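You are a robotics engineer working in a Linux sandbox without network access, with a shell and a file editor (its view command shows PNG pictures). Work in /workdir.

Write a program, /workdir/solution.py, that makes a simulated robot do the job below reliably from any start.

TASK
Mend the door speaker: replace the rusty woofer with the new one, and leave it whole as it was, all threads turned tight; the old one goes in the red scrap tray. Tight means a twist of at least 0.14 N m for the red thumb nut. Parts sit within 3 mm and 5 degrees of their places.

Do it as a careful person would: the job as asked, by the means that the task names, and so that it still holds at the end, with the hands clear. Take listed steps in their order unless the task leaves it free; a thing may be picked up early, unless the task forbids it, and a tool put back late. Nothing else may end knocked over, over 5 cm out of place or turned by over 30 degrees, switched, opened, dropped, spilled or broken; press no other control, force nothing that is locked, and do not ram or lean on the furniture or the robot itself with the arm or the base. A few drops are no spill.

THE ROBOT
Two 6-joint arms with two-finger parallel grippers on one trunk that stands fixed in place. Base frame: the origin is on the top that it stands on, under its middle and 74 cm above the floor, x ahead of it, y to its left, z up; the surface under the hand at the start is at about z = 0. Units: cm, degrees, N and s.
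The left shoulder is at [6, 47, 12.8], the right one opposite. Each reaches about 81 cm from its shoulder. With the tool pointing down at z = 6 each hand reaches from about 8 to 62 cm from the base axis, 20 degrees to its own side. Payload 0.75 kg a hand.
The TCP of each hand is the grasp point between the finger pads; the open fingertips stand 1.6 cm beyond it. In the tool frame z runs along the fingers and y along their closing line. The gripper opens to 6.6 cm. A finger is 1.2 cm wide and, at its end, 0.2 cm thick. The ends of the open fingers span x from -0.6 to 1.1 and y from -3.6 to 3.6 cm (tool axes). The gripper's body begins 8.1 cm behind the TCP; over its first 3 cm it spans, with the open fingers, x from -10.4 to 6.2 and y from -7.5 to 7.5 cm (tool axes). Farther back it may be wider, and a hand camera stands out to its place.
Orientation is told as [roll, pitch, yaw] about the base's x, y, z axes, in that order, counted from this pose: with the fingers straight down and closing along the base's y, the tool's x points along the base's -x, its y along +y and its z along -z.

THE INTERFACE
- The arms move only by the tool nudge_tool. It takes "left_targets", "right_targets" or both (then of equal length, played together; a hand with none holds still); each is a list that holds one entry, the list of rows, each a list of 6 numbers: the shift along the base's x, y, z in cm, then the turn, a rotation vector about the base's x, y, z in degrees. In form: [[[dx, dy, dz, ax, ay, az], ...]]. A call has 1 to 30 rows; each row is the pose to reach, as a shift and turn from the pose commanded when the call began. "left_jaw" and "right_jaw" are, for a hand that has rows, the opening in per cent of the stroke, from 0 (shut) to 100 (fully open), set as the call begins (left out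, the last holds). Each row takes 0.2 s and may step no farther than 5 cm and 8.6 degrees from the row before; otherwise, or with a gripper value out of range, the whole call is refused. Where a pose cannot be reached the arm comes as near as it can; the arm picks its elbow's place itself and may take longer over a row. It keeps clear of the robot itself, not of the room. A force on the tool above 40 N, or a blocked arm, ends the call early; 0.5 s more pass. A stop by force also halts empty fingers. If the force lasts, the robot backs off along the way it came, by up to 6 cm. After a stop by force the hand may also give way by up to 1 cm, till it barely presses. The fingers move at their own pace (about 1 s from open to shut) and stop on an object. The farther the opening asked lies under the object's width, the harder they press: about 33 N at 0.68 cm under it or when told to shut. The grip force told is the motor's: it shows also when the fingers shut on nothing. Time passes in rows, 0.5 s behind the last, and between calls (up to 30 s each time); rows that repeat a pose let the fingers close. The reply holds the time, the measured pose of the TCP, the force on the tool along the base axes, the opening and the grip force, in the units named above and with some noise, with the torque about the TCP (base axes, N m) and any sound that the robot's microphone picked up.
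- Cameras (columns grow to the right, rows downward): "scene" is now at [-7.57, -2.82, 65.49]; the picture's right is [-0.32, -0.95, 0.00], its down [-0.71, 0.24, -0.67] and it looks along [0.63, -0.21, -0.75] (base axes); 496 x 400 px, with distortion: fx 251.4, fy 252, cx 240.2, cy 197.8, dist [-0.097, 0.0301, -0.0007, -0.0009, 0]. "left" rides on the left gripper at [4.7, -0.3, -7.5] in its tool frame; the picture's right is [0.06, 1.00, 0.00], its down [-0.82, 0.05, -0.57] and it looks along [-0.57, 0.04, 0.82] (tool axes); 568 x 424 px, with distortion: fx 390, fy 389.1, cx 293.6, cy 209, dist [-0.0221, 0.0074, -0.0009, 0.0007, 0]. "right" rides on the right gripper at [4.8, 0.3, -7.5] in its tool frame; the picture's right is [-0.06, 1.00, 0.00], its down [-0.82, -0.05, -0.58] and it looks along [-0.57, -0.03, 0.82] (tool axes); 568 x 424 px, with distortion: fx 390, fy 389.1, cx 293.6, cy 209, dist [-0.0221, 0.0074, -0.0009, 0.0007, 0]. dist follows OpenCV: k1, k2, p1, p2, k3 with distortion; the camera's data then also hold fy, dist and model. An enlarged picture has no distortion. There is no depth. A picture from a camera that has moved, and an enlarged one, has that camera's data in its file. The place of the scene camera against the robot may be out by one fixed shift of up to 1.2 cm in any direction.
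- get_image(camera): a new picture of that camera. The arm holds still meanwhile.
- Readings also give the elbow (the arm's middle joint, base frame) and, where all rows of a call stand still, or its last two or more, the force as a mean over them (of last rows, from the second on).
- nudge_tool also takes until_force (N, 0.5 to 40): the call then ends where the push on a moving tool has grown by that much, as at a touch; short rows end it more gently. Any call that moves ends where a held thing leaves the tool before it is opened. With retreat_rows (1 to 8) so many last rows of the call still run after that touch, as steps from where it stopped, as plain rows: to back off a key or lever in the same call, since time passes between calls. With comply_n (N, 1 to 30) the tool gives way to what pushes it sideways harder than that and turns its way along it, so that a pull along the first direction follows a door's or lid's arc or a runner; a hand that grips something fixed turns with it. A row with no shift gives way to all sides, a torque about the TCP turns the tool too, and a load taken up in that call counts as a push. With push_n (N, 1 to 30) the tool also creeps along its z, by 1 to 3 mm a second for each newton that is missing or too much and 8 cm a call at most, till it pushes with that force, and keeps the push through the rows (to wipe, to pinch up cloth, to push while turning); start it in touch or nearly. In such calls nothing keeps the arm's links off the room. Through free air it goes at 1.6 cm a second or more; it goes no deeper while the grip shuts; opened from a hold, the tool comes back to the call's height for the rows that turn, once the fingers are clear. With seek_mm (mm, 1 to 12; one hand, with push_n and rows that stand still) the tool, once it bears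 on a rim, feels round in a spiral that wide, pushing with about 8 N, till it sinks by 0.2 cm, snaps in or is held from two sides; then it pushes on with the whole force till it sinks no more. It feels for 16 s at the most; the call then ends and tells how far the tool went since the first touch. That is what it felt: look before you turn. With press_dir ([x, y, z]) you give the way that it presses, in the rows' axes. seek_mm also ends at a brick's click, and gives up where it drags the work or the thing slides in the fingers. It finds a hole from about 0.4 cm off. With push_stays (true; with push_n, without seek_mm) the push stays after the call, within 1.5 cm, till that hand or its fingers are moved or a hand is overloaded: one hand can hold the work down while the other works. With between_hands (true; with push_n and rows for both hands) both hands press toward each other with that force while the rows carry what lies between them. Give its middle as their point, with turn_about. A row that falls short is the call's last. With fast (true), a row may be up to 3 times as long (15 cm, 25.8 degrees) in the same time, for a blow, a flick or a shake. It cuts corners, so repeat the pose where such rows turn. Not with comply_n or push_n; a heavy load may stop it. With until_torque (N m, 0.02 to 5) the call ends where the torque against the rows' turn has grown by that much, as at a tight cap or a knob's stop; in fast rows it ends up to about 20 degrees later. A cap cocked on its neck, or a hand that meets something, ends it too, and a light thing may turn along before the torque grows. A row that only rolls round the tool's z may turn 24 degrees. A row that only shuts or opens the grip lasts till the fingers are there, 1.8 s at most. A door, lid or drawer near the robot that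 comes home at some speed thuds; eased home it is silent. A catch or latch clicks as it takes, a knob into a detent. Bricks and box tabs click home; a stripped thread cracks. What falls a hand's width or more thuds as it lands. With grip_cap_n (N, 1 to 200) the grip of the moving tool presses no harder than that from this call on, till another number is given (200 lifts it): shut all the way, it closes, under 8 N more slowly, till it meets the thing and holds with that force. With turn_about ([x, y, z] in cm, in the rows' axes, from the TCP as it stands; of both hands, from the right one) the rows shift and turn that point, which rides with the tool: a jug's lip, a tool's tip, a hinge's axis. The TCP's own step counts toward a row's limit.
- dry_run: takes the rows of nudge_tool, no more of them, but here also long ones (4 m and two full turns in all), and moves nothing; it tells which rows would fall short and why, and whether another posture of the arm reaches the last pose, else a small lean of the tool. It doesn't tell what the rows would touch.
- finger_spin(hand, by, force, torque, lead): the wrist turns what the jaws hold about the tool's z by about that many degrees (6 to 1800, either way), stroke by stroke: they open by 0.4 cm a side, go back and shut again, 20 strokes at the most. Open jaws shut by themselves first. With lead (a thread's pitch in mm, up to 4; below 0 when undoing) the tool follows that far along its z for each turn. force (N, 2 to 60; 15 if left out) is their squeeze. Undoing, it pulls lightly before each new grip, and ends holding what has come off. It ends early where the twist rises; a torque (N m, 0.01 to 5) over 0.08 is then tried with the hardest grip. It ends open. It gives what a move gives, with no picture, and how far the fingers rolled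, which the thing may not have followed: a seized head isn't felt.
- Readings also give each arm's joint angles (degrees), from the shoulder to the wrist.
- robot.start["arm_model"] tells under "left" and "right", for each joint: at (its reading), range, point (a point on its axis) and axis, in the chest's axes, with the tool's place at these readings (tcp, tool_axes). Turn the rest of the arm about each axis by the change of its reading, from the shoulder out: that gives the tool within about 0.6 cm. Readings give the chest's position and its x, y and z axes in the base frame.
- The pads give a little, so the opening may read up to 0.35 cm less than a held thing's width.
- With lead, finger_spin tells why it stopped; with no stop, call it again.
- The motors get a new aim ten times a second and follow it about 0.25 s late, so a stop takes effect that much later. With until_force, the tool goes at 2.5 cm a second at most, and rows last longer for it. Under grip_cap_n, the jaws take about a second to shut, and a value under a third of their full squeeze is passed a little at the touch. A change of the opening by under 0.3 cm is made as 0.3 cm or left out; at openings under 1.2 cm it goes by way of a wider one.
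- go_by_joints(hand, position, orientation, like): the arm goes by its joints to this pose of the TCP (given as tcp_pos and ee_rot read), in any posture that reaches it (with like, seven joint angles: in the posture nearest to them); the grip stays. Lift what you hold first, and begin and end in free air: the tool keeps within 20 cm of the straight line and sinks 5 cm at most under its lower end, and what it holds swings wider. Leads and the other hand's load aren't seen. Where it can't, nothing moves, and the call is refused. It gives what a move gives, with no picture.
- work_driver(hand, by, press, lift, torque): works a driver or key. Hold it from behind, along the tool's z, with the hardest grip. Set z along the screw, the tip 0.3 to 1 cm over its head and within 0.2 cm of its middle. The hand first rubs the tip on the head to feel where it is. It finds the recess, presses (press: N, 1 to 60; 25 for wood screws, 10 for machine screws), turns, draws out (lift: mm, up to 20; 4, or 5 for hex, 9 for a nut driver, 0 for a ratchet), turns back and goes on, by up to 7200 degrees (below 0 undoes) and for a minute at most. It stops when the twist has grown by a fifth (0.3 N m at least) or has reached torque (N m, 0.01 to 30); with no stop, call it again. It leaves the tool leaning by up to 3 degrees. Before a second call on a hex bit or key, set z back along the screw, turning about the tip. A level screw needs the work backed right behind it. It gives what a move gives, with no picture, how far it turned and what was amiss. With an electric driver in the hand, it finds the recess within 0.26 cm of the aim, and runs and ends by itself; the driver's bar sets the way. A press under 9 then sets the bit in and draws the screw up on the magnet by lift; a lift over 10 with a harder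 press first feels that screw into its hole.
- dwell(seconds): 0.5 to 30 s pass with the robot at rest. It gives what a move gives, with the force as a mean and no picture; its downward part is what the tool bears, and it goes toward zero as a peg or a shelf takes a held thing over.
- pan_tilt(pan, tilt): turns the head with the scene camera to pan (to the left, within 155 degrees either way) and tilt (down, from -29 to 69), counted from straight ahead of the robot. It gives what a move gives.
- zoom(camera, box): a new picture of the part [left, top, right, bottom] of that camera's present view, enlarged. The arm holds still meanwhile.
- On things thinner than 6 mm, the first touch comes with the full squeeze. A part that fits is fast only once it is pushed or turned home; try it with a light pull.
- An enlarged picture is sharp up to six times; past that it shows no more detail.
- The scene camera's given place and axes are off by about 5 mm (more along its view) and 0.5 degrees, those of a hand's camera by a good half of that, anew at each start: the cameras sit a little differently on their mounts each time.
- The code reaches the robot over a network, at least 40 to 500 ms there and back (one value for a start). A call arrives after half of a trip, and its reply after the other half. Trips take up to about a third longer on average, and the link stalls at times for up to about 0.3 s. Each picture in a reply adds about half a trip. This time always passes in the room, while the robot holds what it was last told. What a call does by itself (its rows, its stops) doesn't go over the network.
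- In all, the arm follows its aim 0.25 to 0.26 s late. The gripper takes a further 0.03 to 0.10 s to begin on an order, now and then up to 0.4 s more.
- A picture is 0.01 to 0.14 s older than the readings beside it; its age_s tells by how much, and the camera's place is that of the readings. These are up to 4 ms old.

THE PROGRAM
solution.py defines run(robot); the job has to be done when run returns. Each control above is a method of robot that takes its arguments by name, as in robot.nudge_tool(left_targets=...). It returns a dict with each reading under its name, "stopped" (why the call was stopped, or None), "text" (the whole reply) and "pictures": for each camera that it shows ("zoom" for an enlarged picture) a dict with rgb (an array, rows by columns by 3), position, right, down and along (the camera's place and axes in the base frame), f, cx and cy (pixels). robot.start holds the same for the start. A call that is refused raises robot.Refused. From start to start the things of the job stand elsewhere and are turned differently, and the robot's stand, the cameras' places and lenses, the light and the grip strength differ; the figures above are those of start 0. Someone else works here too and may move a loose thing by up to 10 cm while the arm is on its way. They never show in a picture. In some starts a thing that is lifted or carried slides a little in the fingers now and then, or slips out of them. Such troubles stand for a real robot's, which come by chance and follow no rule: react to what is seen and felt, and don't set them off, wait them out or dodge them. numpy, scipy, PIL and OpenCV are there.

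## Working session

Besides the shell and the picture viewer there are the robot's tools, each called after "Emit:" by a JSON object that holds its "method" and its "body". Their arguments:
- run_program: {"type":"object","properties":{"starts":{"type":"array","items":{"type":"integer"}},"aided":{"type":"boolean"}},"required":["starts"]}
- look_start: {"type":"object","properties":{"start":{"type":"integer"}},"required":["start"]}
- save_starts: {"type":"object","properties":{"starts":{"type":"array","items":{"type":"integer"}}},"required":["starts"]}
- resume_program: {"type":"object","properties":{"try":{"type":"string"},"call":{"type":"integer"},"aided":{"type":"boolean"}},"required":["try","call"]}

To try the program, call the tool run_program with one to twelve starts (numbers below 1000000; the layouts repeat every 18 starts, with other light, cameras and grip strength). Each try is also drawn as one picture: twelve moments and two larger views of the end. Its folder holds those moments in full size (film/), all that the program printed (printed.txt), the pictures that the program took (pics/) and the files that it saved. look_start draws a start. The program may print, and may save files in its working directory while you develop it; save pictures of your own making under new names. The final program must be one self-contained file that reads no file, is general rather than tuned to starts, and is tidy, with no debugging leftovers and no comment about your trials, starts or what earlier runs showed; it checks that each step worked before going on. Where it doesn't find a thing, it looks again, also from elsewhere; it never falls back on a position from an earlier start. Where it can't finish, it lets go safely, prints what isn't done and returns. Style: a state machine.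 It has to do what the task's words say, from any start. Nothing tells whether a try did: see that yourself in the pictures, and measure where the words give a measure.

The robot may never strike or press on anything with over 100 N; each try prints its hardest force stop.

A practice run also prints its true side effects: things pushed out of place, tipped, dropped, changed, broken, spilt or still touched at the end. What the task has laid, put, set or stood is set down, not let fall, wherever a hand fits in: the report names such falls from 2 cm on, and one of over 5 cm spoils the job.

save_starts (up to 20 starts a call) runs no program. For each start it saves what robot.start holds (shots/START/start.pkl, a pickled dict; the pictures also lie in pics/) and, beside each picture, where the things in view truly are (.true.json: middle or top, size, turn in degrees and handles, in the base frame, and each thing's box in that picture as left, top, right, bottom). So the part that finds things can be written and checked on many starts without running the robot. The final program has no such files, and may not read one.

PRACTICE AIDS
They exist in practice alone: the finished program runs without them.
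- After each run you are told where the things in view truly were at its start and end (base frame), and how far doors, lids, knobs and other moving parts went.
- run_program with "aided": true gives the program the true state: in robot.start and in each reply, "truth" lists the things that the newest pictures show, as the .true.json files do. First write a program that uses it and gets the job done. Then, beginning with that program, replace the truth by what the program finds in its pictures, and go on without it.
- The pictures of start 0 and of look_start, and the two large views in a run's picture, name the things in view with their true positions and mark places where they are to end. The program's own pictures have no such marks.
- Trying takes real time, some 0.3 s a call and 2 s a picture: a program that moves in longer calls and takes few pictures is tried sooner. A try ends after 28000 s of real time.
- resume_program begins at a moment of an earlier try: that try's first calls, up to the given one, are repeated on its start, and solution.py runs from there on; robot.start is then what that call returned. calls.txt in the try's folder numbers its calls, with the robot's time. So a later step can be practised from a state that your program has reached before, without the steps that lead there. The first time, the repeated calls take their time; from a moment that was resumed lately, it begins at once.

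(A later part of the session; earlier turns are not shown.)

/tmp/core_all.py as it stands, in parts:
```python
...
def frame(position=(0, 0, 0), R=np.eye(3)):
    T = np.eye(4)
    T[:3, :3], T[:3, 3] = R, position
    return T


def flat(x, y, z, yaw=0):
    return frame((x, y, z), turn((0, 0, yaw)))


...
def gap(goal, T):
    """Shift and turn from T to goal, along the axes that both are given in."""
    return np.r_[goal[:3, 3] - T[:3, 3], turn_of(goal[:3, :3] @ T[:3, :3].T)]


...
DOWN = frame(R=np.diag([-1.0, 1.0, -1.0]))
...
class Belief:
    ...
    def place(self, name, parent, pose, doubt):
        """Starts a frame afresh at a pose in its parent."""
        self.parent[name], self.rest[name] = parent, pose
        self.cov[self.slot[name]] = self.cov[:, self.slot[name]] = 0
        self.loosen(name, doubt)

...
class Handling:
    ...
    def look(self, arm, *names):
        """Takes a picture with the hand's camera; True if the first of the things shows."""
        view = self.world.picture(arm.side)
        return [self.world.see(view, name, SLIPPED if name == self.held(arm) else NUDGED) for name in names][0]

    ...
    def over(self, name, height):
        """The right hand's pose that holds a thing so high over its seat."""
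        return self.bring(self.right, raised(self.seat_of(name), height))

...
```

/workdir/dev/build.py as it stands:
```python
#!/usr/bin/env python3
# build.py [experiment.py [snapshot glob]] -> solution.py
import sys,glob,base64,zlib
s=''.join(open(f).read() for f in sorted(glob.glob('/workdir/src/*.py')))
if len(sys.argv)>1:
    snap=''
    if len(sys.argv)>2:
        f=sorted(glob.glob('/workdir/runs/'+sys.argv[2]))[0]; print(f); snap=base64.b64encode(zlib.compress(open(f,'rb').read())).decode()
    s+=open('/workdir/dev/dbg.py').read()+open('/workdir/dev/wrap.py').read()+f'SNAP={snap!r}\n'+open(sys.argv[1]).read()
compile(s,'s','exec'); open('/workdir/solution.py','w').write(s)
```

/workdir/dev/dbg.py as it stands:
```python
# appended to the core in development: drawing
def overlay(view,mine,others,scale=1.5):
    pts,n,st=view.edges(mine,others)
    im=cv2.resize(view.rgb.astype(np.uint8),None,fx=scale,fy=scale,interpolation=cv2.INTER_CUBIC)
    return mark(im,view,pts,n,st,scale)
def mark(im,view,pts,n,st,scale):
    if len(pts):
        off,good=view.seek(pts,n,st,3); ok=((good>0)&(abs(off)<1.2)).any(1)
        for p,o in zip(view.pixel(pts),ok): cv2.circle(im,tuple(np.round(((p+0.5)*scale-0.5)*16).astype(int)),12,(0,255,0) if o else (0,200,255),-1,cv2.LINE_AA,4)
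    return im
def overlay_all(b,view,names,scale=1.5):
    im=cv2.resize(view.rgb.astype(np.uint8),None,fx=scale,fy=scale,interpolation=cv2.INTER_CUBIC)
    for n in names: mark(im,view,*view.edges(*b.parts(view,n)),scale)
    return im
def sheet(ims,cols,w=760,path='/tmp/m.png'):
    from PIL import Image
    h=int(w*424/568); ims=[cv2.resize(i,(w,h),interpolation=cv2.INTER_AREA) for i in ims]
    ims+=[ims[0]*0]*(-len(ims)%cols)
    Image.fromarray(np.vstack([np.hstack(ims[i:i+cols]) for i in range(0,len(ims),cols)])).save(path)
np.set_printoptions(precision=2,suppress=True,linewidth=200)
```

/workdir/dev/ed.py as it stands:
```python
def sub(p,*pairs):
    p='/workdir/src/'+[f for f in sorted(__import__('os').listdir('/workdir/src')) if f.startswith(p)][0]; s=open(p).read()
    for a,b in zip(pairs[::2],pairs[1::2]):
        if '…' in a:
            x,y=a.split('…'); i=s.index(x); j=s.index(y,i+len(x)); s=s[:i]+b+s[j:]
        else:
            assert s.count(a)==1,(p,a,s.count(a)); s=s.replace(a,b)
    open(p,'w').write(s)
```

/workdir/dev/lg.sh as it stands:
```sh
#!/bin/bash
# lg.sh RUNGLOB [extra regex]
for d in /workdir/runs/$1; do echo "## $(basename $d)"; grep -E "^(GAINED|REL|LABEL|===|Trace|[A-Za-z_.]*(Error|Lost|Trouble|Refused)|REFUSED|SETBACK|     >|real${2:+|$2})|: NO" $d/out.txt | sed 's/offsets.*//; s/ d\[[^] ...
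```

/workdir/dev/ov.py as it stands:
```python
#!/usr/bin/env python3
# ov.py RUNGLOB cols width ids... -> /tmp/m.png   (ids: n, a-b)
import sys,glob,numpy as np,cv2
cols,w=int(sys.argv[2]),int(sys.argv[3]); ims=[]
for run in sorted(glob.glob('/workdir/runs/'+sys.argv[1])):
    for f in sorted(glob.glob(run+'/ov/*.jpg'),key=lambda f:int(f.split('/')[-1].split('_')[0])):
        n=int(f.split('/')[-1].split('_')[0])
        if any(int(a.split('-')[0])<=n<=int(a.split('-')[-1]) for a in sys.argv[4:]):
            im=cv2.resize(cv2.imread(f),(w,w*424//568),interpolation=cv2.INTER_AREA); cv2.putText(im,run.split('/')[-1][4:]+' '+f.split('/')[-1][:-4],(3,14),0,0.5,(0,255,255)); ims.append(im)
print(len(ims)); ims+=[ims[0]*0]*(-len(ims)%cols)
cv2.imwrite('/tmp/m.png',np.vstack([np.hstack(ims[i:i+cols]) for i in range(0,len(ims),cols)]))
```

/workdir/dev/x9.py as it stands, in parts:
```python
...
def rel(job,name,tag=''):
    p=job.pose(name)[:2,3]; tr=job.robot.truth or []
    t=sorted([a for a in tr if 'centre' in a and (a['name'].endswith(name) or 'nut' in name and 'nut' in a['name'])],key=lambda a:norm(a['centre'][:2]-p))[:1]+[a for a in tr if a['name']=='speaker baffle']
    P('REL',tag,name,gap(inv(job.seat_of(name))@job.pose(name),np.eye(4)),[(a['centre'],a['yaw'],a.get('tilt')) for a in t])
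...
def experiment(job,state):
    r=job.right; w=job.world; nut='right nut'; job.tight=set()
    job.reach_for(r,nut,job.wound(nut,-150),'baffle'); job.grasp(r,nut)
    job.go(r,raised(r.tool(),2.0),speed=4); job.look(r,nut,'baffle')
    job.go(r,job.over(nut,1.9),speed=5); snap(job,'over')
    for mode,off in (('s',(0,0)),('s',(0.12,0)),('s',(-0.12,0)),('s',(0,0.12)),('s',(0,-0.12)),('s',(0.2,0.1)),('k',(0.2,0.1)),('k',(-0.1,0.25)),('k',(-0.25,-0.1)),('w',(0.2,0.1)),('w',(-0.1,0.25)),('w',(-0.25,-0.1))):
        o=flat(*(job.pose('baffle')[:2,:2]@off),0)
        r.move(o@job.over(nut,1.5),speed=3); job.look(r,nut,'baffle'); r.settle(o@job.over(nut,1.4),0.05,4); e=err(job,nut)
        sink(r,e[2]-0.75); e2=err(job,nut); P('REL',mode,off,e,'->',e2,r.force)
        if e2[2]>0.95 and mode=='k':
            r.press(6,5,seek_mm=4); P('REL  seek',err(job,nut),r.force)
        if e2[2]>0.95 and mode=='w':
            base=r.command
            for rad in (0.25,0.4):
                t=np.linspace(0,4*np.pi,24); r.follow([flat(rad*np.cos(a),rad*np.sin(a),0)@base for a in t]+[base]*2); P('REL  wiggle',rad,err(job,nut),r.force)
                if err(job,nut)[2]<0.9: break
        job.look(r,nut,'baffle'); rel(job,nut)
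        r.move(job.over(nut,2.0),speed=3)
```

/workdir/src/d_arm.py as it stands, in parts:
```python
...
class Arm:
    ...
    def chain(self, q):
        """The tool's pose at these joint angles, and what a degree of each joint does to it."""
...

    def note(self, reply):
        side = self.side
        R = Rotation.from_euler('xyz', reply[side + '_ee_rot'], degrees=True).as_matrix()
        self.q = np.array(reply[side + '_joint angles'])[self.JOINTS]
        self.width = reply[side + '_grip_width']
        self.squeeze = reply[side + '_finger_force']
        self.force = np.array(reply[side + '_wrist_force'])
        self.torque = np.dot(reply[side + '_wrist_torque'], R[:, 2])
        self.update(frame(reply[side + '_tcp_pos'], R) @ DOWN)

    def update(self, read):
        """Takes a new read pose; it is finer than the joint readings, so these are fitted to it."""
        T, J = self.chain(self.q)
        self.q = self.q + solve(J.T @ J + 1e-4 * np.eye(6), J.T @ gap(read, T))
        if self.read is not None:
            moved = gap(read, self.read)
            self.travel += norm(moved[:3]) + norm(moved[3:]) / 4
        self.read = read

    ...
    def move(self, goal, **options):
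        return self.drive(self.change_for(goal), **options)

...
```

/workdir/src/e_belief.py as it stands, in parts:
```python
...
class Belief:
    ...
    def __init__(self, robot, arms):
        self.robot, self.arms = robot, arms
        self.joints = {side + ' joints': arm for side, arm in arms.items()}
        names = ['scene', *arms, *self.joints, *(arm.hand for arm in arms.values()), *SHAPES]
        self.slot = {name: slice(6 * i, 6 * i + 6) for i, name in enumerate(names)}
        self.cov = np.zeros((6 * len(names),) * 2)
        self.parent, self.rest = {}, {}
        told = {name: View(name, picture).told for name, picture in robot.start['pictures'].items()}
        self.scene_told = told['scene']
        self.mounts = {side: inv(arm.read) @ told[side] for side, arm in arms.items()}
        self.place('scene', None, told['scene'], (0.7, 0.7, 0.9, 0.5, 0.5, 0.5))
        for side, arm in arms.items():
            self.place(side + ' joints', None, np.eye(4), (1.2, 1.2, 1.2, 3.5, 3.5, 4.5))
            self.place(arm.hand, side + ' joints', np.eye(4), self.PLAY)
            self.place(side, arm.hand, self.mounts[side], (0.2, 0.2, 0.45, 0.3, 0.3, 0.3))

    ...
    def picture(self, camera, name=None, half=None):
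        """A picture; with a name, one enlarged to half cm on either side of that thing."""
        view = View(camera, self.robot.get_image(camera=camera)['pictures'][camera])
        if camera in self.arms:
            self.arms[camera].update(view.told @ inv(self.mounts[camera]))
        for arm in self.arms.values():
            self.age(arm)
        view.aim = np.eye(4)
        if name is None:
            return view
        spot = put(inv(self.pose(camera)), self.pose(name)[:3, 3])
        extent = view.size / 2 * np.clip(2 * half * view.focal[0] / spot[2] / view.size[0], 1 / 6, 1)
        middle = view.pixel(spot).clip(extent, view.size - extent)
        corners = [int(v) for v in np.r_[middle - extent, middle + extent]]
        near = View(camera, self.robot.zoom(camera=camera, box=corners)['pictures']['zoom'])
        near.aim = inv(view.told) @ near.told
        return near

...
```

```bash
cd /workdir
python3 - <<'EOF'
import sys; sys.path.insert(0,'dev')
from ed import sub
sub('e',"        if camera in self.arms:\n            self.arms[camera].update(view.told @ inv(self.mounts[camera]))\n","",
"        self.scene_told = told['scene']\n        self.mounts = {side: inv(arm.read) @ told[side] for side, arm in arms.items()}\n","",
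"self.place(side, arm.hand, self.mounts[side], ","self.place(side, arm.hand, inv(arm.read) @ told[side], ")
sub('d',"        self.update(frame(reply[side + '_tcp_pos'], R) @ DOWN)\n…        T, J = self.chain(self.q)\n","        read = frame(reply[side + '_tcp_pos'], R) @ DOWN\n",
"        self.q = self.q + solve(J.T @ J + 1e-4 * np.eye(6), J.T @ gap(read, T))\n","        self.q += solve(J.T @ J + 1e-4 * np.eye(6), J.T @ gap(read, T))\n",
"    def note(self, reply):\n",'    def note(self, reply):\n        """Takes the readings; the pose is finer than the joint angles, so these are fitted to it."""\n')
s=open('dev/x9.py').read()
import re
i=s.index("    for mode,off in"); j=s.index("        o=flat(")
s=s[:i]+"    for mode,off in [('s',(0,0))]*4+[('s',o) for o in ((0.12,0),(-0.12,0),(0,0.12),(0,-0.12),(0.18,0),(-0.18,0),(0,0.18),(0,-0.18))]+[('s',(0,0))]*3:\n"+s[j:]
s=s.replace("job.look(r,nut,'baffle'); rel(job,nut)\n        r.move(job.over(nut,2.0),speed=3)","rel(job,nut)\n        r.move(job.over(nut,2.2),speed=3)")
open('dev/x9.py','w').write(s)
EOF
python3 dev/build.py dev/x9.py '020_start0/snap/302*'; sed -n '/def note/,/self.read = read/p' src/d_arm.py
```

```text
/workdir/runs/020_start0/snap/302_end.pkl
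    def note(self, reply):
        """Takes the readings; the pose is finer than the joint angles, so these are fitted to it."""
        side = self.side
        R = Rotation.from_euler('xyz', reply[side + '_ee_rot'], degrees=True).as_matrix()
        self.q = np.array(reply[side + '_joint angles'])[self.JOINTS]
        self.width = reply[side + '_grip_width']
        self.squeeze = reply[side + '_finger_force']
        self.force = np.array(reply[side + '_wrist_force'])
        self.torque = np.dot(reply[side + '_wrist_torque'], R[:, 2])
        read = frame(reply[side + '_tcp_pos'], R) @ DOWN
        T, J = self.chain(self.q)
        self.q += solve(J.T @ J + 1e-4 * np.eye(6), J.T @ gap(read, T))
        if self.read is not None:
            moved = gap(read, self.read)
            self.travel += norm(moved[:3]) + norm(moved[3:]) / 4
        self.read = read
```

Emit:
{"method": "resume_program", "body": {"try": "020_start0", "call": 302, "aided": true}}

```text
start 0: the program ran to its end; ended at 624 s after 107 calls; force stops 0; side effects: sp nut is still touched; picture: runs/025_start0/film.png
truly, at the start (base frame, cm): new woofer middle [35.9, 11.7, 3.6], turned -9.0 degrees; grey splash cover middle [33.8, -14.8, 8.1], turned -90.0 degrees; scrap top [37.8, -39.1, 1.6], turned -90.0 degrees; green work shorts middle [33.2, 33.1, 3.4], its own corners (two of the hem, then the upper outer ends) [[32.2, 28.5, 0.1], [45.1, 29.4, 0.1], [45.0, 39.8, 0.5], [30.2, 42.4, 0.2]], the middle of its top edge [40.8, 35.1, 0.1], 18% lying open; red scrap tray middle [37.8, -39.1, 2.6], turned -90.0 degrees; speaker baffle middle [33.8, -14.8, 3.5], turned -90.0 degrees; green work board middle [35.8, -14.8, 0.6], turned -90.0 degrees
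truly, at the end (base frame, cm): new woofer middle [33.3, -15.4, 6.7], turned 89.0 degrees; red thumb nut middle [38.1, -8.7, 5.6], turned -7.0 degrees; red thumb nut middle [33.2, -22.1, 8.1], turned -32.0 degrees; grey splash cover middle [12.5, -23.6, 3.8], turned -90.0 degrees; rusty woofer middle [38.4, -38.5, 4.0], turned -92.0 degrees; scrap top [37.8, -39.1, 1.6], turned -90.0 degrees; speaker baffle middle [33.2, -15.4, 3.5], turned -91.0 degrees; green work board middle [35.8, -14.8, 0.6], turned -90.0 degrees; red scrap tray middle [37.8, -39.1, 2.6], turned -90.0 degrees; green work shorts middle [33.2, 33.1, 3.4], its own corners (two of the hem, then the upper outer ends) [[32.2, 28.5, 0.1], [45.1, 29.4, 0.1], [45.0, 39.8, 0.5], [30.2, 42.4, 0.2]], the middle of its top edge [40.8, 35.1, 0.1], 18% lying open; speaker leaflet middle [63.2, -11.2, 13.3], turned -90.0 degrees
```

```bash
cd /workdir; W=260 dev/lg.sh '025*' | grep -v 'REL right'; awk '/=== over/{p=1} p' runs/025_start0/out.txt | grep -E 'miss|REL s' | head -50 | sed -E "s/  +/ /g" | cut -c1-150
```

```text
## 025_start0
=== over call 318 t 522.5 
REL s (0, 0) [-0.09 0.06 1.52] -> [-0.1 0.02 0.99] [-6. -6.4 1.8]
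REL s (0, 0) [0.01 0.01 1.53] -> [ 0.11 -0.06 1.02] [-2.7 -1.3 6.6]
REL s (0, 0) [ 0.02 -0.08 1.3 ] -> [ 0.14 -0.22 1.09] [-5. -4.6 4.1]
REL s (0, 0) [-0.02 0.04 1.45] -> [0.05 0.01 0.88] [ 0.5 -0.4 3.6]
REL s (0.12, 0) [0.11 0. 1.3 ] -> [ 0.21 -0.07 1.08] [-4.8 -3.8 5.8]
REL s (-0.12, 0) [-0.13 0.07 1.32] -> [-0.15 0.04 1.08] [-2.9 -3.4 8.4]
REL s (0, 0.12) [0.04 0.15 1.37] -> [-0.01 0.16 1.07] [1.1 1. 8.8]
REL s (0, -0.12) [-0.02 -0.09 1.27] -> [-0. -0.08 1. ] [-4.7 -5.7 2.8]
REL s (0.18, 0) [ 0.21 -0.03 1.47] -> [ 0.33 -0.1 1.09] [ 1.3 1.1 10.3]
REL s (-0.18, 0) [-0.14 0.04 1.45] -> [-0.09 0.02 1.08] [-3.8 -2.6 0.8]
REL s (0, 0.18) [-0. 0.22 1.38] -> [0. 0.2 1.12] [-2.5 -2.3 7.3]
REL s (0, -0.18) [-0.01 -0.13 1.48] -> [ 0.04 -0.12 1.08] [ 0.1 -0.3 6.7]
REL s (0, 0) [-0.01 0.03 1.49] -> [ 0.08 -0.06 0.71] [0.6 0.4 4.2]
REL s (0, 0) [-0.17 0.21 1.37] -> [-0.08 0.24 1.11] [-5.4 -5.6 2.9]
REL s (0, 0) [-0.01 -0.04 1.31] -> [ 0.05 -0.04 0.77] [-2.9 -4.6 0.9]
=== end call 409 t 623.8 
real 186.03351974487305 cpu 6.826146579
 miss [-0.13 -0. -0.19 -0.16 0.18 0.07] dq [-0.22 0.07 0.67 0.14 -0.72 -0.28] e [ 0.13 0.13 0.22 0.01 -0.11 0.06]
 miss [-0.1 -0.04 -0.04 -0.18 0.25 -0.01] dq [-0.12 -0. -0. 0.1 -0.28 -0.17] e [0.04 0.04 0.02 0.06 0.25 0.01]
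 miss [ 0.09 -0.09 -0.12 0.15 -0.2 0. ] dq [-0.05 -0. 0. -0.04 -0.29 -0.03] e [-0.19 -0.03 0.32 -0.04 -0.54 -0.15]
 miss [-0.12 -0.04 -0.12 -0.13 0.12 0.1 ] dq [ 0.16 0. -0.43 0.03 0.71 0.13] e [ 0.09 0.01 0.23 -0.01 -0.06 -0. ]
 miss [ 0.07 0.1 0.14 0.06 -0.09 -0.1 ] dq [-0.07 -0. -0.26 0.01 0.14 0.01] e [ 0.05 0.02 -0.32 -0.02 0.2 0.15]
 miss [ 0.06 0.09 0.22 0.32 -0.16 -0.02] dq [0. 1.19 0. 0. 0. 0. ] e [-0.03 -0.21 -0.18 0.14 0.05 -0.08]
REL s (0, 0) [-0.09 0.06 1.52] -> [-0.1 0.02 0.99] [-6. -6.4 1.8]
 miss [ 0.05 0.05 -0.14 -0.28 0.32 0.05] dq [-0.02 -1.69 -0.29 -0.12 1.16 0.03] e [-0.02 0.48 -0.37 0.04 0.31 -0.1 ]
 miss [-0. 0. 0.02 -0.06 -0.15 -0.07] dq [ 0.02 0.09 1.09 -0.04 -1.6 0.03] e [ 0.09 -0.05 0.03 -0.18 -0.04 0.24]
 miss [ 0.02 -0.02 0.26 0.58 -0.31 0.09] dq [0. 1.21 0. 0. 0. 0. ] e [-0.16 -0.6 0.26 0.23 -0.31 -0.34]
REL s (0, 0) [0.01 0.01 1.53] -> [ 0.11 -0.06 1.02] [-2.7 -1.3 6.6]
 miss [-0.06 -0.08 -0.14 -0.14 0.08 0.07] dq [ 0.07 -1.14 -0.97 -0.03 1.55 0.08] e [ 0. 0.04 0.25 -0.05 -0.13 -0.04]
 miss [-0.04 0.04 0.03 -0.01 -0.1 -0.04] dq [-0. 0.54 0.46 0.05 -1.16 -0.03] e [ 0.13 -0.08 0.03 -0.1 -0.02 0.22]
 miss [-0.06 0.02 -0.01 -0.22 0.16 -0.02] dq [-0.15 -0. 0.25 0.11 -0.44 -0.2 ] e [ 0.12 0.11 -0.13 -0.05 0.29 0.15]
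 miss [-0.03 -0.05 -0.06 -0.21 0.09 -0.01] dq [-0.12 0. 0. 0.06 -0.09 -0.16] e [ 0.03 0.08 0.01 -0.1 0.12 0.09]
 miss [ 0.04 0.08 -0.02 0.34 0.09 0.01] dq [-0.04 -0. -0. 0.1 -0.15 -0.1 ] e [-0.12 0.06 -0.04 0.36 -0.2 -0.29]
 miss [-0.08 -0.01 -0.03 -0.27 -0.04 -0.02] dq [ 0.1 0. 0. -0.31 0.22 0.25] e [ 0.2 0.01 0.06 -0.26 0.11 0.34]
 miss [-0.07 -0.06 0.33 0.37 -0.16 0.09] dq [0. 0.86 0. 0. 0. 0. ] e [-0.08 -0.66 0.19 0.18 0.09 -0.26]
REL s (0, 0) [ 0.02 -0.08 1.3 ] -> [ 0.14 -0.22 1.09] [-5. -4.6 4.1]
 miss [-0.01 0.02 -0.15 0.11 -0.14 0.37] dq [-0.11 -0.97 -1.05 0.03 1.3 -0.12] e [ 0.04 0.03 0.3 -0.02 -0.51 -0.3 ]
 miss [-0.12 -0.1 0.13 0.03 0.12 -0.13] dq [-0.04 0.55 0.41 0.02 -0.77 -0.05] e [-0.04 -0.34 0.17 0.12 0.24 0.03]
 miss [ 0.03 0.02 0. 0.05 0.01 -0.03] dq [ 0.02 0. 0.42 -0.09 -1.06 0.06] e [-0.03 0.03 -0.05 0.04 -0.01 -0.03]
 miss [ 0.06 0.02 0.12 0.11 -0.34 -0.03] dq [0. 1.08 0. 0. 0. 0. ] e [ 0.05 -0.19 0.02 -0.19 -0.14 0.18]
REL s (0, 0) [-0.02 0.04 1.45] -> [0.05 0.01 0.88] [ 0.5 -0.4 3.6]
 miss [ 0.06 0.06 -0.13 0.1 0.25 0.11] dq [-0.02 -1.17 -1.23 0.14 2.24 -0.07] e [-0.13 0.31 -0.15 0.28 -0.06 -0.36]
 miss [ 0.08 -0. 0.02 -0.11 -0.15 -0.07] dq [-0.01 0.13 1.05 -0.28 -1.28 0.11] e [ 0.02 0.07 -0.13 -0.21 0.04 0.19]
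 miss [-0.01 0.01 -0.11 -0.06 0.02 -0. ] dq [-0.02 0. 0.22 0.19 -0.24 -0.1 ] e [ 0.04 0.13 0.07 -0.04 -0.15 0.07]
 miss [-0.02 -0.05 0.33 0.53 -0.42 -0. ] dq [0. 0.85 0. 0. 0. 0. ] e [-0.09 -0.76 0.34 0.11 -0.26 -0.13]
REL s (0.12, 0) [0.11 0. 1.3 ] -> [ 0.21 -0.07 1.08] [-4.8 -3.8 5.8]
 miss [-0.05 0.08 -0.02 -0.12 -0.03 0.08] dq [ 0.18 -0.71 -1.43 -0.05 1.95 0.21] e [ 0.2 0.09 -0.08 -0.13 0.06 0.18]
 miss [-0.04 -0.01 0.12 0.08 -0.09 -0.04] dq [-0.07 0.63 0.6 0.13 -1.3 -0.13] e [ 0.03 -0.23 0.06 -0.01 0.05 0.08]
 miss [ 0.03 0.1 0.03 0.25 0.28 -0.1 ] dq [-0.02 -0. 0.37 0.01 -0.73 -0.02] e [-0.13 0.15 -0.27 0.43 0.15 -0.23]
 miss [-0.1 -0.03 -0.11 -0.13 0.14 -0. ] dq [ 0.12 0. 0. -0.4 0.23 0.22] e [ 0.07 0.05 0.17 -0. -0.02 0.07]
 miss [-0.06 -0.07 -0.01 -0.2 0.05 -0.03] dq [-0.06 0. -0. -0.03 -0.22 -0.06] e [ 0.05 -0.05 0.09 -0.13 0.14 0.13]
 miss [ 0.06 0.02 -0.03 -0.08 -0.14 -0.03] dq [-0.05 -0. -0. 0.11 -0.27 -0.13] e [ 0.05 0.1 -0.06 -0.19 -0.08 0.17]
 miss [ 0.03 0.07 0.33 0.52 -0.33 -0. ] dq [0. 0.87 0. 0. 0. 0. ] e [-0.03 -0.51 0.01 0.16 -0.11 -0.1 ]
REL s (-0.12, 0) [-0.13 0.07 1.32] -> [-0.15 0.04 1.08] [-2.9 -3.4 8.4]
 miss [ 0.09 0.06 -0.06 -0.13 -0.03 0.08] dq [-0.16 -1.08 -0.92 0.03 2.11 -0.17] e [ 0.03 0.28 -0.23 -0.12 0.03 -0. ]
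 miss [ 0.01 -0.07 -0.03 0.19 -0.06 -0.04] dq [-0.16 0.45 0.75 0.12 -1.26 -0.21] e [-0.14 -0.14 0.26 0.11 -0.3 -0.14]
 miss [ 0.01 -0.13 -0.1 -0.17 0.19 -0.01] dq [ 0.13 -0. 0. -0.07 -0.11 0.17] e [-0.16 0.09 0.08 0.02 0.07 -0.16]
 miss [-0.1 0.01 -0. -0.22 0.04 -0.02] dq [ 0.15 0. 0. -0.02 -0.22 0.15] e [ 0.19 -0. 0.01 -0.15 0.19 0.28]
 miss [ 0.03 -0.06 0.01 0.14 0.27 0. ] dq [-0.16 0. 0. 0.13 -0.2 -0.23] e [-0.26 0.01 -0.04 0.35 0.11 -0.43]
 miss [ 0.02 -0.05 -0.01 0.05 0.11 -0. ] dq [ 0.22 0. 0. -0.3 -0.07 0.36] e [-0.13 -0. 0.03 0.14 0. -0.19]
 miss [ 0.08 0.12 0.32 0.51 -0.52 -0.11] dq [0. 0.95 0. 0. 0. 0. ] e [ 0.05 -0.46 -0.02 -0.01 -0.23 0.17]
REL s (0, 0.12) [0.04 0.15 1.37] -> [-0.01 0.16 1.07] [1.1 1. 8.8]
 miss [ 0.01 0.11 -0.08 0.1 -0.19 0.08] dq [ 0.24 -1.14 -0.86 -0.17 2. 0.33] e [ 0.14 0.09 0.06 -0.08 -0.35 0.11]
 miss [-0.12 -0.11 -0.12 -0.1 0.05 -0.05] dq [-0.01 0.34 0.85 0.08 -0.99 -0.04] e [ 0.03 -0.1 0.39 -0.05 -0.18 0.1 ]
 miss [ 0.03 0.02 -0.11 0.09 -0.05 0.2 ] dq [-0.02 -0. 0. 0.05 -0.39 -0.04] e [-0.03 0.08 0.12 0.04 -0.31 -0.24]
 miss [ 0.06 0.06 0.25 0.09 -0.4 -0.02] dq [0. 0.8 0. 0. 0. 0. ] e [ 0.12 -0.28 -0.14 -0.25 0.08 0.26]
REL s (0, -0.12) [-0.02 -0.09 1.27] -> [-0. -0.08 1. ] [-4.7 -5.7 2.8]
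```

```bash
cd /workdir; awk '/=== tighten/{p=1} p' runs/023_start7/out.txt | grep -E "until_torque|, 3\.0\]|, -3\.0\]|REL|, -2\.9[0-9]\]" | sed -E "s/nudge_ r \{'rows': //; s/'to.*\} p//; s/  +/ /g" | cut -c1-130 | awk '{ if ($0 ~ / 2, /) {match($0,/Tz [-0-9.]+/); printf "%s ", substr($0,RSTART+3,RLENGTH-3)} else print }'; awk '/=== tighten/{p++} p==2' runs/023_start7/out.txt | grep -v miss | sed -n '8,40p' | sed -E "s/nudge_ r \{'rows': //; s/ d\[[^]]*\]//g; s/ F \[.*//; s/  +/ /g" | cut -c1-150
```

```text
 370 t658.8 30, [33.27, -16.62, 7.34] [-0.9, 1.4, -118.0] F [0.9, 1.0, 0.6] Tz 0.08 w 2.02 33.2 
 377 t676.7 30, [33.02, -16.79, 7.34] [-0.9, 0.7, -117.9] F [-2.5, -3.3, 0.1] Tz 0.09 w 2.05 33.6 
 384 t694.0 30, [33.06, -16.71, 7.1] [1.6, -0.3, 12.1] F [-0.3, 0.8, -0.4] Tz -0.02 w 2.02 32.3 stopped in row 20 (right hand): th
REL bear 0.08 right nut [ 0. -0. 0.2 0. 0. -0. ] [([33.3, -16.9, 6.1], -93.0, 0), ([33.4, -10.1, 3.5], -90.0, 0)]
0.06 0.07 0.06 0.1 0.05 0.07 0.06 0.06 0.06 0.06 0.06 0.09 0.08 0.06 0.04 0.09 0.03 0.07 0.09 0.09 REL tight False right nut [ 0. 0. 0.2 -0. -0. 0. ] [([33.3, -16.8, 6.1], -149.0, 0), ([33.4, -10.0, 3.5], -91.0, 0)]
 414 t736.9 30, [33.15, -16.63, 7.0] [-1.3, 2.0, -117.6] F [2.6, 3.6, 2.0] Tz 0.03 w 2.09 33.1 
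 422 t754.8 30, [32.98, -16.73, 6.95] [-0.9, 1.5, -117.1] F [0.7, 1.6, 0.2] Tz 0.02 w 2.09 33.1 
 427 t769.2 30, [32.95, -16.71, 7.06] [-1.3, 1.6, -115.6] F [-0.1, 1.1, 0.0] Tz 0.44 w 2.02 33.3 
REL bear 0.05 right nut [-0. 0. 0. -0. 0. 0.] [([33.2, -16.9, 5.8], -37.0, 0), ([33.3, -10.1, 3.5], -91.0, 0)]
0.21 0.25 0.2 0.38 0.28 0.45 REL tight True right nut [ 0. 0. 0. 0. -0. -0.] [([33.1, -17.0, 5.8], -39.0, 0), ([33.2, -10.2, 3.5], -91.0, 0)]
0.06 0.06 REL onto left nut [ 0.01 0.04 0.42 0.22 -0.07 0. ] [([33.4, -3.3, 6.3], 9.0, 0), ([33.2, -10.1, 3.5], -91.0, 0)]
 468 t836.8 29, [33.13, -3.19, 7.36] [-0.8, 1.8, -107.1] F [1.8, 3.3, -2.4] Tz 0.05 w 2.02 33.1 
 475 t855.1 30, [33.12, -3.19, 7.44] [1.3, 0.6, -5.6] F [2.3, 2.8, -1.4] Tz -0.04 w 2.02 33.1 stopped in row 22 (right hand): the 
REL bear 0.07 left nut [ 0. 0. 0.37 0. -0. 0. ] [([33.4, -3.3, 6.2], -169.0, 0), ([33.2, -10.1, 3.5], -91.0, 0)]
0.06 0.05 0.05 0.09 0.08 0.08 0.04 0.05 0.06 0.05 0.07 0.05 0.05 0.05 0.07 0.02 0.05 0.05 0.05 0.04 REL tight False left nut [-0. 0. 0.37 -0. 0. 0. ] [([33.4, -3.3, 6.2], 132.0, 0), ([33.2, -10.1, 3.5], -91.0, 0)]
 508 t903.7 30, [32.42, -3.91, 6.96] [-1.1, -0.2, -107.3] F [-6.2, -9.5, 0.2] Tz 0.06 w 2.09 33.5 
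 517 t925.5 30, [32.98, -3.42, 7.1] [-0.6, 1.1, -107.2] F [-2.1, -1.7, -3.5] Tz 0.1 w 2.05 32.9 
 522 t939.8 30, [32.93, -3.46, 7.24] [-0.6, 1.1, -107.2] F [-4.7, -7.0, 0.0] Tz 0.0 w 2.09 33.4 
 528 t956.8 30, [32.9, -3.42, 7.02] [-0.6, 1.9, -107.3] F [-0.6, -0.8, -3.0] Tz 0.07 w 2.05 33.0 
 533 t971.2 30, [32.91, -3.41, 6.97] [-0.3, 2.1, -106.9] F [-3.5, -4.3, 0.3] Tz 0.12 w 2.05 33.4 
 544 t988.6 30, [32.88, -3.47, 6.92] [-1.1, -0.4, -168.6] F [-0.4, 1.0, 1.7] Tz -0.24 w 2.02 32.9 stopped in row 5 (right hand): t
REL bear 0.07 left nut [ 0. 0. 0. 0. -0. 0.] [([33.1, -3.6, 5.9], -4.0, 0), ([33.1, -10.4, 3.5], -91.0, 0)]
0.26 0.35 0.35 REL tight True left nut [ 0. -0. 0. -0. -0. -0.] [([33.1, -3.6, 5.9], -9.0, 0), ([33.1, -10.4, 3.5], -91.0, 0)]
 475 t855.1 30, 'to': [0.23, -0.1, 0.9, 0.74, -2.09, 29.8], 'until_torque': 0.1} p [33.12, -3.19, 7.44] [1.3, 0.6, -5.6]
 > stopped in row 22 (right hand): the torque grew by the amount asked; the commanded pose is now the measured one
REL bear 0.07 left nut [ 0. 0. 0.37 0. -0. 0. ] [([33.4, -3.3, 6.2], -169.0, 0), ([33.2, -10.1, 3.5], -91.0, 0)]
 476 t856.5 2, 'to': [0.0, 0.0, 0.0, 0.0, 0.0, 0.0], 'right_jaw': 48.484848484848484} p [33.1, -3.18, 7.43] [1.3, 0.6, -4.8]
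 477 t858.2 5, 'to': [-0.02, 0.01, -0.01, -0.6, -3.26, 63.04]} p [33.12, -3.17, 7.28] [0.8, -1.0, 58.2]
 see 478 right baffle: ok 176/219 175/219 -> [ 33.22 -10.48 1.22 0.07 -0.29 -91.62]
 479 t860.4 2, 'to': [0.0, 0.0, 0.0, 0.0, 0.0, 0.0], 'right_jaw': 0.0} p [33.13, -3.19, 7.23] [0.7, -1.1, 58.2]
 480 t861.6 2, 'to': [0.0, 0.0, 0.0, 0.03, 0.16, -3.0]} p [33.13, -3.2, 7.24] [0.7, -1.0, 55.3]
 481 t862.8 2, 'to': [0.0, 0.0, 0.0, 0.03, 0.16, -3.0]} p [33.13, -3.2, 7.24] [0.8, -1.0, 52.4]
 482 t864.0 2, 'to': [0.0, 0.0, 0.0, 0.03, 0.16, -3.0]} p [33.13, -3.2, 7.24] [0.8, -0.9, 49.6]
 483 t865.1 2, 'to': [0.0, 0.0, 0.0, 0.03, 0.16, -3.0]} p [33.13, -3.2, 7.24] [0.9, -0.9, 46.7]
 484 t866.3 2, 'to': [0.0, 0.0, 0.0, 0.03, 0.16, -3.0]} p [33.13, -3.2, 7.24] [0.9, -0.9, 43.6]
 485 t867.5 2, 'to': [0.0, 0.0, 0.0, 0.03, 0.16, -3.0]} p [33.12, -3.2, 7.24] [1.0, -0.8, 40.6]
 486 t868.6 2, 'to': [0.0, 0.0, 0.0, 0.03, 0.16, -3.0]} p [33.12, -3.2, 7.24] [1.0, -0.7, 37.5]
 487 t869.8 2, 'to': [0.0, 0.0, 0.0, 0.03, 0.16, -3.0]} p [33.12, -3.2, 7.24] [1.1, -0.7, 34.6]
 488 t870.9 2, 'to': [0.0, 0.0, 0.0, 0.03, 0.16, -3.0]} p [33.12, -3.2, 7.24] [1.1, -0.6, 31.6]
 489 t872.1 2, 'to': [0.0, 0.0, 0.0, 0.03, 0.16, -3.0]} p [33.12, -3.2, 7.24] [1.1, -0.6, 28.4]
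 490 t873.2 2, 'to': [0.0, 0.0, 0.0, 0.03, 0.16, -3.0]} p [33.12, -3.2, 7.24] [1.2, -0.5, 25.6]
 491 t874.4 2, 'to': [0.0, 0.0, 0.0, 0.03, 0.16, -3.0]} p [33.12, -3.2, 7.24] [1.2, -0.4, 22.5]
 492 t875.6 2, 'to': [0.0, 0.0, 0.0, 0.03, 0.16, -3.0]} p [33.12, -3.2, 7.24] [1.3, -0.3, 19.5]
 493 t876.7 2, 'to': [0.0, 0.0, 0.0, 0.03, 0.16, -3.0]} p [33.12, -3.2, 7.24] [1.3, -0.2, 16.5]
 494 t877.9 2, 'to': [0.0, 0.0, 0.0, 0.03, 0.16, -3.0]} p [33.12, -3.2, 7.24] [1.3, -0.1, 13.4]
 495 t879.0 2, 'to': [0.0, 0.0, 0.0, 0.03, 0.16, -3.0]} p [33.12, -3.2, 7.24] [1.3, -0.1, 10.6]
 496 t880.2 2, 'to': [0.0, 0.0, 0.0, 0.03, 0.16, -3.0]} p [33.12, -3.2, 7.24] [1.3, 0.0, 7.4]
 497 t881.4 2, 'to': [0.0, 0.0, 0.0, 0.03, 0.16, -3.0]} p [33.12, -3.2, 7.24] [1.3, 0.1, 4.3]
 498 t882.5 2, 'to': [0.0, 0.0, 0.0, 0.03, 0.16, -3.0]} p [33.12, -3.2, 7.24] [1.4, 0.3, 1.7]
 499 t883.7 2, 'to': [0.0, 0.0, 0.0, 0.03, 0.16, -3.0]} p [33.12, -3.2, 7.24] [1.4, 0.4, -1.6]
REL tight False left nut [-0. 0. 0.37 -0. 0. 0. ] [([33.4, -3.3, 6.2], 132.0, 0), ([33.2, -10.1, 3.5], -91.0, 0)]
 500 t885.1 2, 'to': [0.0, 0.0, 0.0, 0.0, 0.0, 0.0], 'right_jaw': 48.484848484848484} p [33.1, -3.2, 7.23] [1.4, 0.4, -1.6]
 501 t888.3 12, 'to': [0.0, -0.01, -0.2, 1.43, 7.02, -134.78]} p [33.0, -3.14, 6.7] [-1.6, 1.0, -137.0]
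 see 502 right baffle: ok 257/321 260/321 -> [ 33.21 -10.49 1.22 0.08 -0.29 -91.61]
 503 t890.3 2, 'to': [0.14, 0.04, 0.14, 0.24, -0.1, 0.55]} p [33.1, -3.19, 6.7] [-1.8, 1.0, -136.5]
 504 t891.4 2, 'to': [-0.16, 0.16, 0.3, 0.01, 0.08, -0.74]} p [33.06, -3.22, 6.8] [-1.6, 0.8, -137.0]
```

```bash
cd /workdir; awk '/^ 50[4-9] |^ 51[0-7] /{p=1} /^ 518 /{p=0} p' runs/023_start7/out.txt | sed -E "s/nudge_ r \{'rows': //; s/  +/ /g" | cut -c1-200; python3 dev/ov.py 023_start7 3 500 502-520
```

```text
 504 t891.4 2, 'to': [-0.16, 0.16, 0.3, 0.01, 0.08, -0.74]} p [33.06, -3.22, 6.8] [-1.6, 0.8, -137.0] F [-1.7, -3.9, -4.9] Tz 0.0 w 3.24 0.0 
 miss [-0.02 -0.05 -0.46 0.16 -0.01 -0.06] dq [ 0.13 0. -1.1 -0.26 1.47 0.66] e [-0.05 0.02 0.87 0.09 -1.03 -0.03]
 505 t892.6 2, 'to': [-0.2, -0.3, -0.0, -0.94, 0.48, 0.01]} p [32.8, -3.43, 6.95] [-1.4, -0.2, -136.9] F [-2.1, -3.2, -3.4] Tz 0.03 w 3.24 0.1 
 miss [-0.27 -0.26 -0.31 -0.63 0.58 0.08] dq [ 0.05 -0. -0.92 -0.1 1.09 0.09] e [ 0.04 0. 0.61 0.16 0.23 -0.07]
 506 t893.8 2, 'to': [0.36, -0.03, 0.04, 0.32, -0.37, -0.35]} p [32.98, -3.45, 7.03] [-1.4, 0.1, -137.1] F [1.4, 2.7, -0.9] Tz 0.02 w 3.24 0.1 
 miss [-0.07 -0.26 -0.25 -0.34 0.3 -0.13] dq [-0.03 -0. -0.65 -0.15 -0.09 0.07] e [-0.12 -0.09 0.65 0.07 -0.11 -0.01]
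 507 t895.3 2, 'to': [0.0, 0.0, 0.0, 0.0, 0.0, 0.0], 'right_jaw': 0.0} p [32.92, -3.4, 7.06] [-1.5, 0.1, -137.0] F [-3.8, -4.4, -0.3] Tz -0.05 w 2.09 33.1 
 508 t903.7 30, 'to': [-0.56, -0.44, -0.78, -1.28, -0.49, 29.65], 'until_torque': 0.1} p [32.42, -3.91, 6.96] [-1.1, -0.2, -107.3] F [-6.2, -9.5, 0.2] Tz 0.06 w 2.09 33.5 
 509 t905.0 2, 'to': [0.0, 0.0, 0.0, 0.0, 0.0, 0.0], 'right_jaw': 48.484848484848484} p [32.55, -3.83, 6.96] [-1.2, 0.2, -107.5] F [0.7, 3.1, 0.8] Tz 0.03 w 3.17 0.0 
 510 t906.5 3, 'to': [0.22, 0.19, -0.67, -0.38, 0.14, 0.14]} p [32.69, -3.71, 6.84] [-1.1, 0.2, -107.5] F [-7.5, -9.9, -0.4] Tz 0.01 w 3.17 0.0 
 miss [-0.34 -0.47 -0.36 -0.9 0.41 -0. ] dq [-0.11 0.74 -1.75 0.03 0.01 -0.12] e [ 0.09 -0.32 1.26 -0.13 0.04 0.13]
 511 t907.8 3, 'to': [0.38, 0.52, 0.41, 1.45, -0.78, -0.02]} p [33.2, -3.09, 7.2] [-0.8, 1.7, -107.5] F [-1.9, -3.5, 1.6] Tz 0.02 w 3.17 0.1 
 miss [ 0.16 0.14 -0. 0.05 -0.06 0.01] dq [-0.09 0. -0.71 0.12 -0.75 -0.12] e [-0.06 0.38 -0.65 -0.03 0.2 -0.05]
 512 t911.8 16, 'to': [-0.1, -0.05, 0.72, 0.51, 1.35, -30.06]} p [33.18, -3.14, 7.4] [-1.5, 1.0, -138.0] F [1.7, 1.3, 1.9] Tz -0.03 w 3.17 0.1 
 see 513 right baffle: ok 266/320 d[ 0.23 -0.09 0. 0.05 0.05 0.36] 265/319 d[ 0.23 -0.1 -0.01 0.03 0.06 0.37] -> [ 33.16 -10.61 1.22 0.11 -0.29 -91.32]
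 514 t913.8 2, 'to': [-0.3, -0.5, -0.42, -1.16, 0.9, -0.34]} p [32.95, -3.49, 7.14] [-1.3, 0.0, -137.9] F [-1.6, -1.7, -0.7] Tz 0.02 w 3.17 0.0 
 miss [-0.03 -0.17 -0.1 -0.4 0.28 0.06] dq [-0.05 -0. 0.26 0.03 0.4 -0.06] e [-0.09 0.08 0.05 0.02 0.36 -0.14]
 515 t915.0 2, 'to': [-0.09, 0.25, 0.01, 0.39, -0.26, -0.1]} p [32.91, -3.36, 7.12] [-1.3, 0.2, -137.9] F [0.2, -0.1, 1.2] Tz 0.0 w 3.17 0.0 
 miss [-0.05 -0. -0.02 -0.14 0.05 0.05] dq [ 0.08 -0. -0. -0.02 -0.34 0.13] e [ 0.06 0.06 -0.06 -0.03 0.15 0.02]
 516 t916.3 2, 'to': [0.0, 0.0, 0.0, 0.0, 0.0, 0.0], 'right_jaw': 0.0} p [33.02, -3.4, 7.1] [-1.2, 0.4, -138.0] F [5.4, 6.1, 6.1] Tz -0.04 w 2.05 32.9 
 517 t925.5 30, 'to': [0.24, -0.03, 0.19, -0.02, -1.84, 30.52], 'until_torque': 0.1} p [32.98, -3.42, 7.1] [-0.6, 1.1, -107.2] F [-2.1, -1.7, -3.5] Tz 0.1 w 2.05 32.9 
3
```

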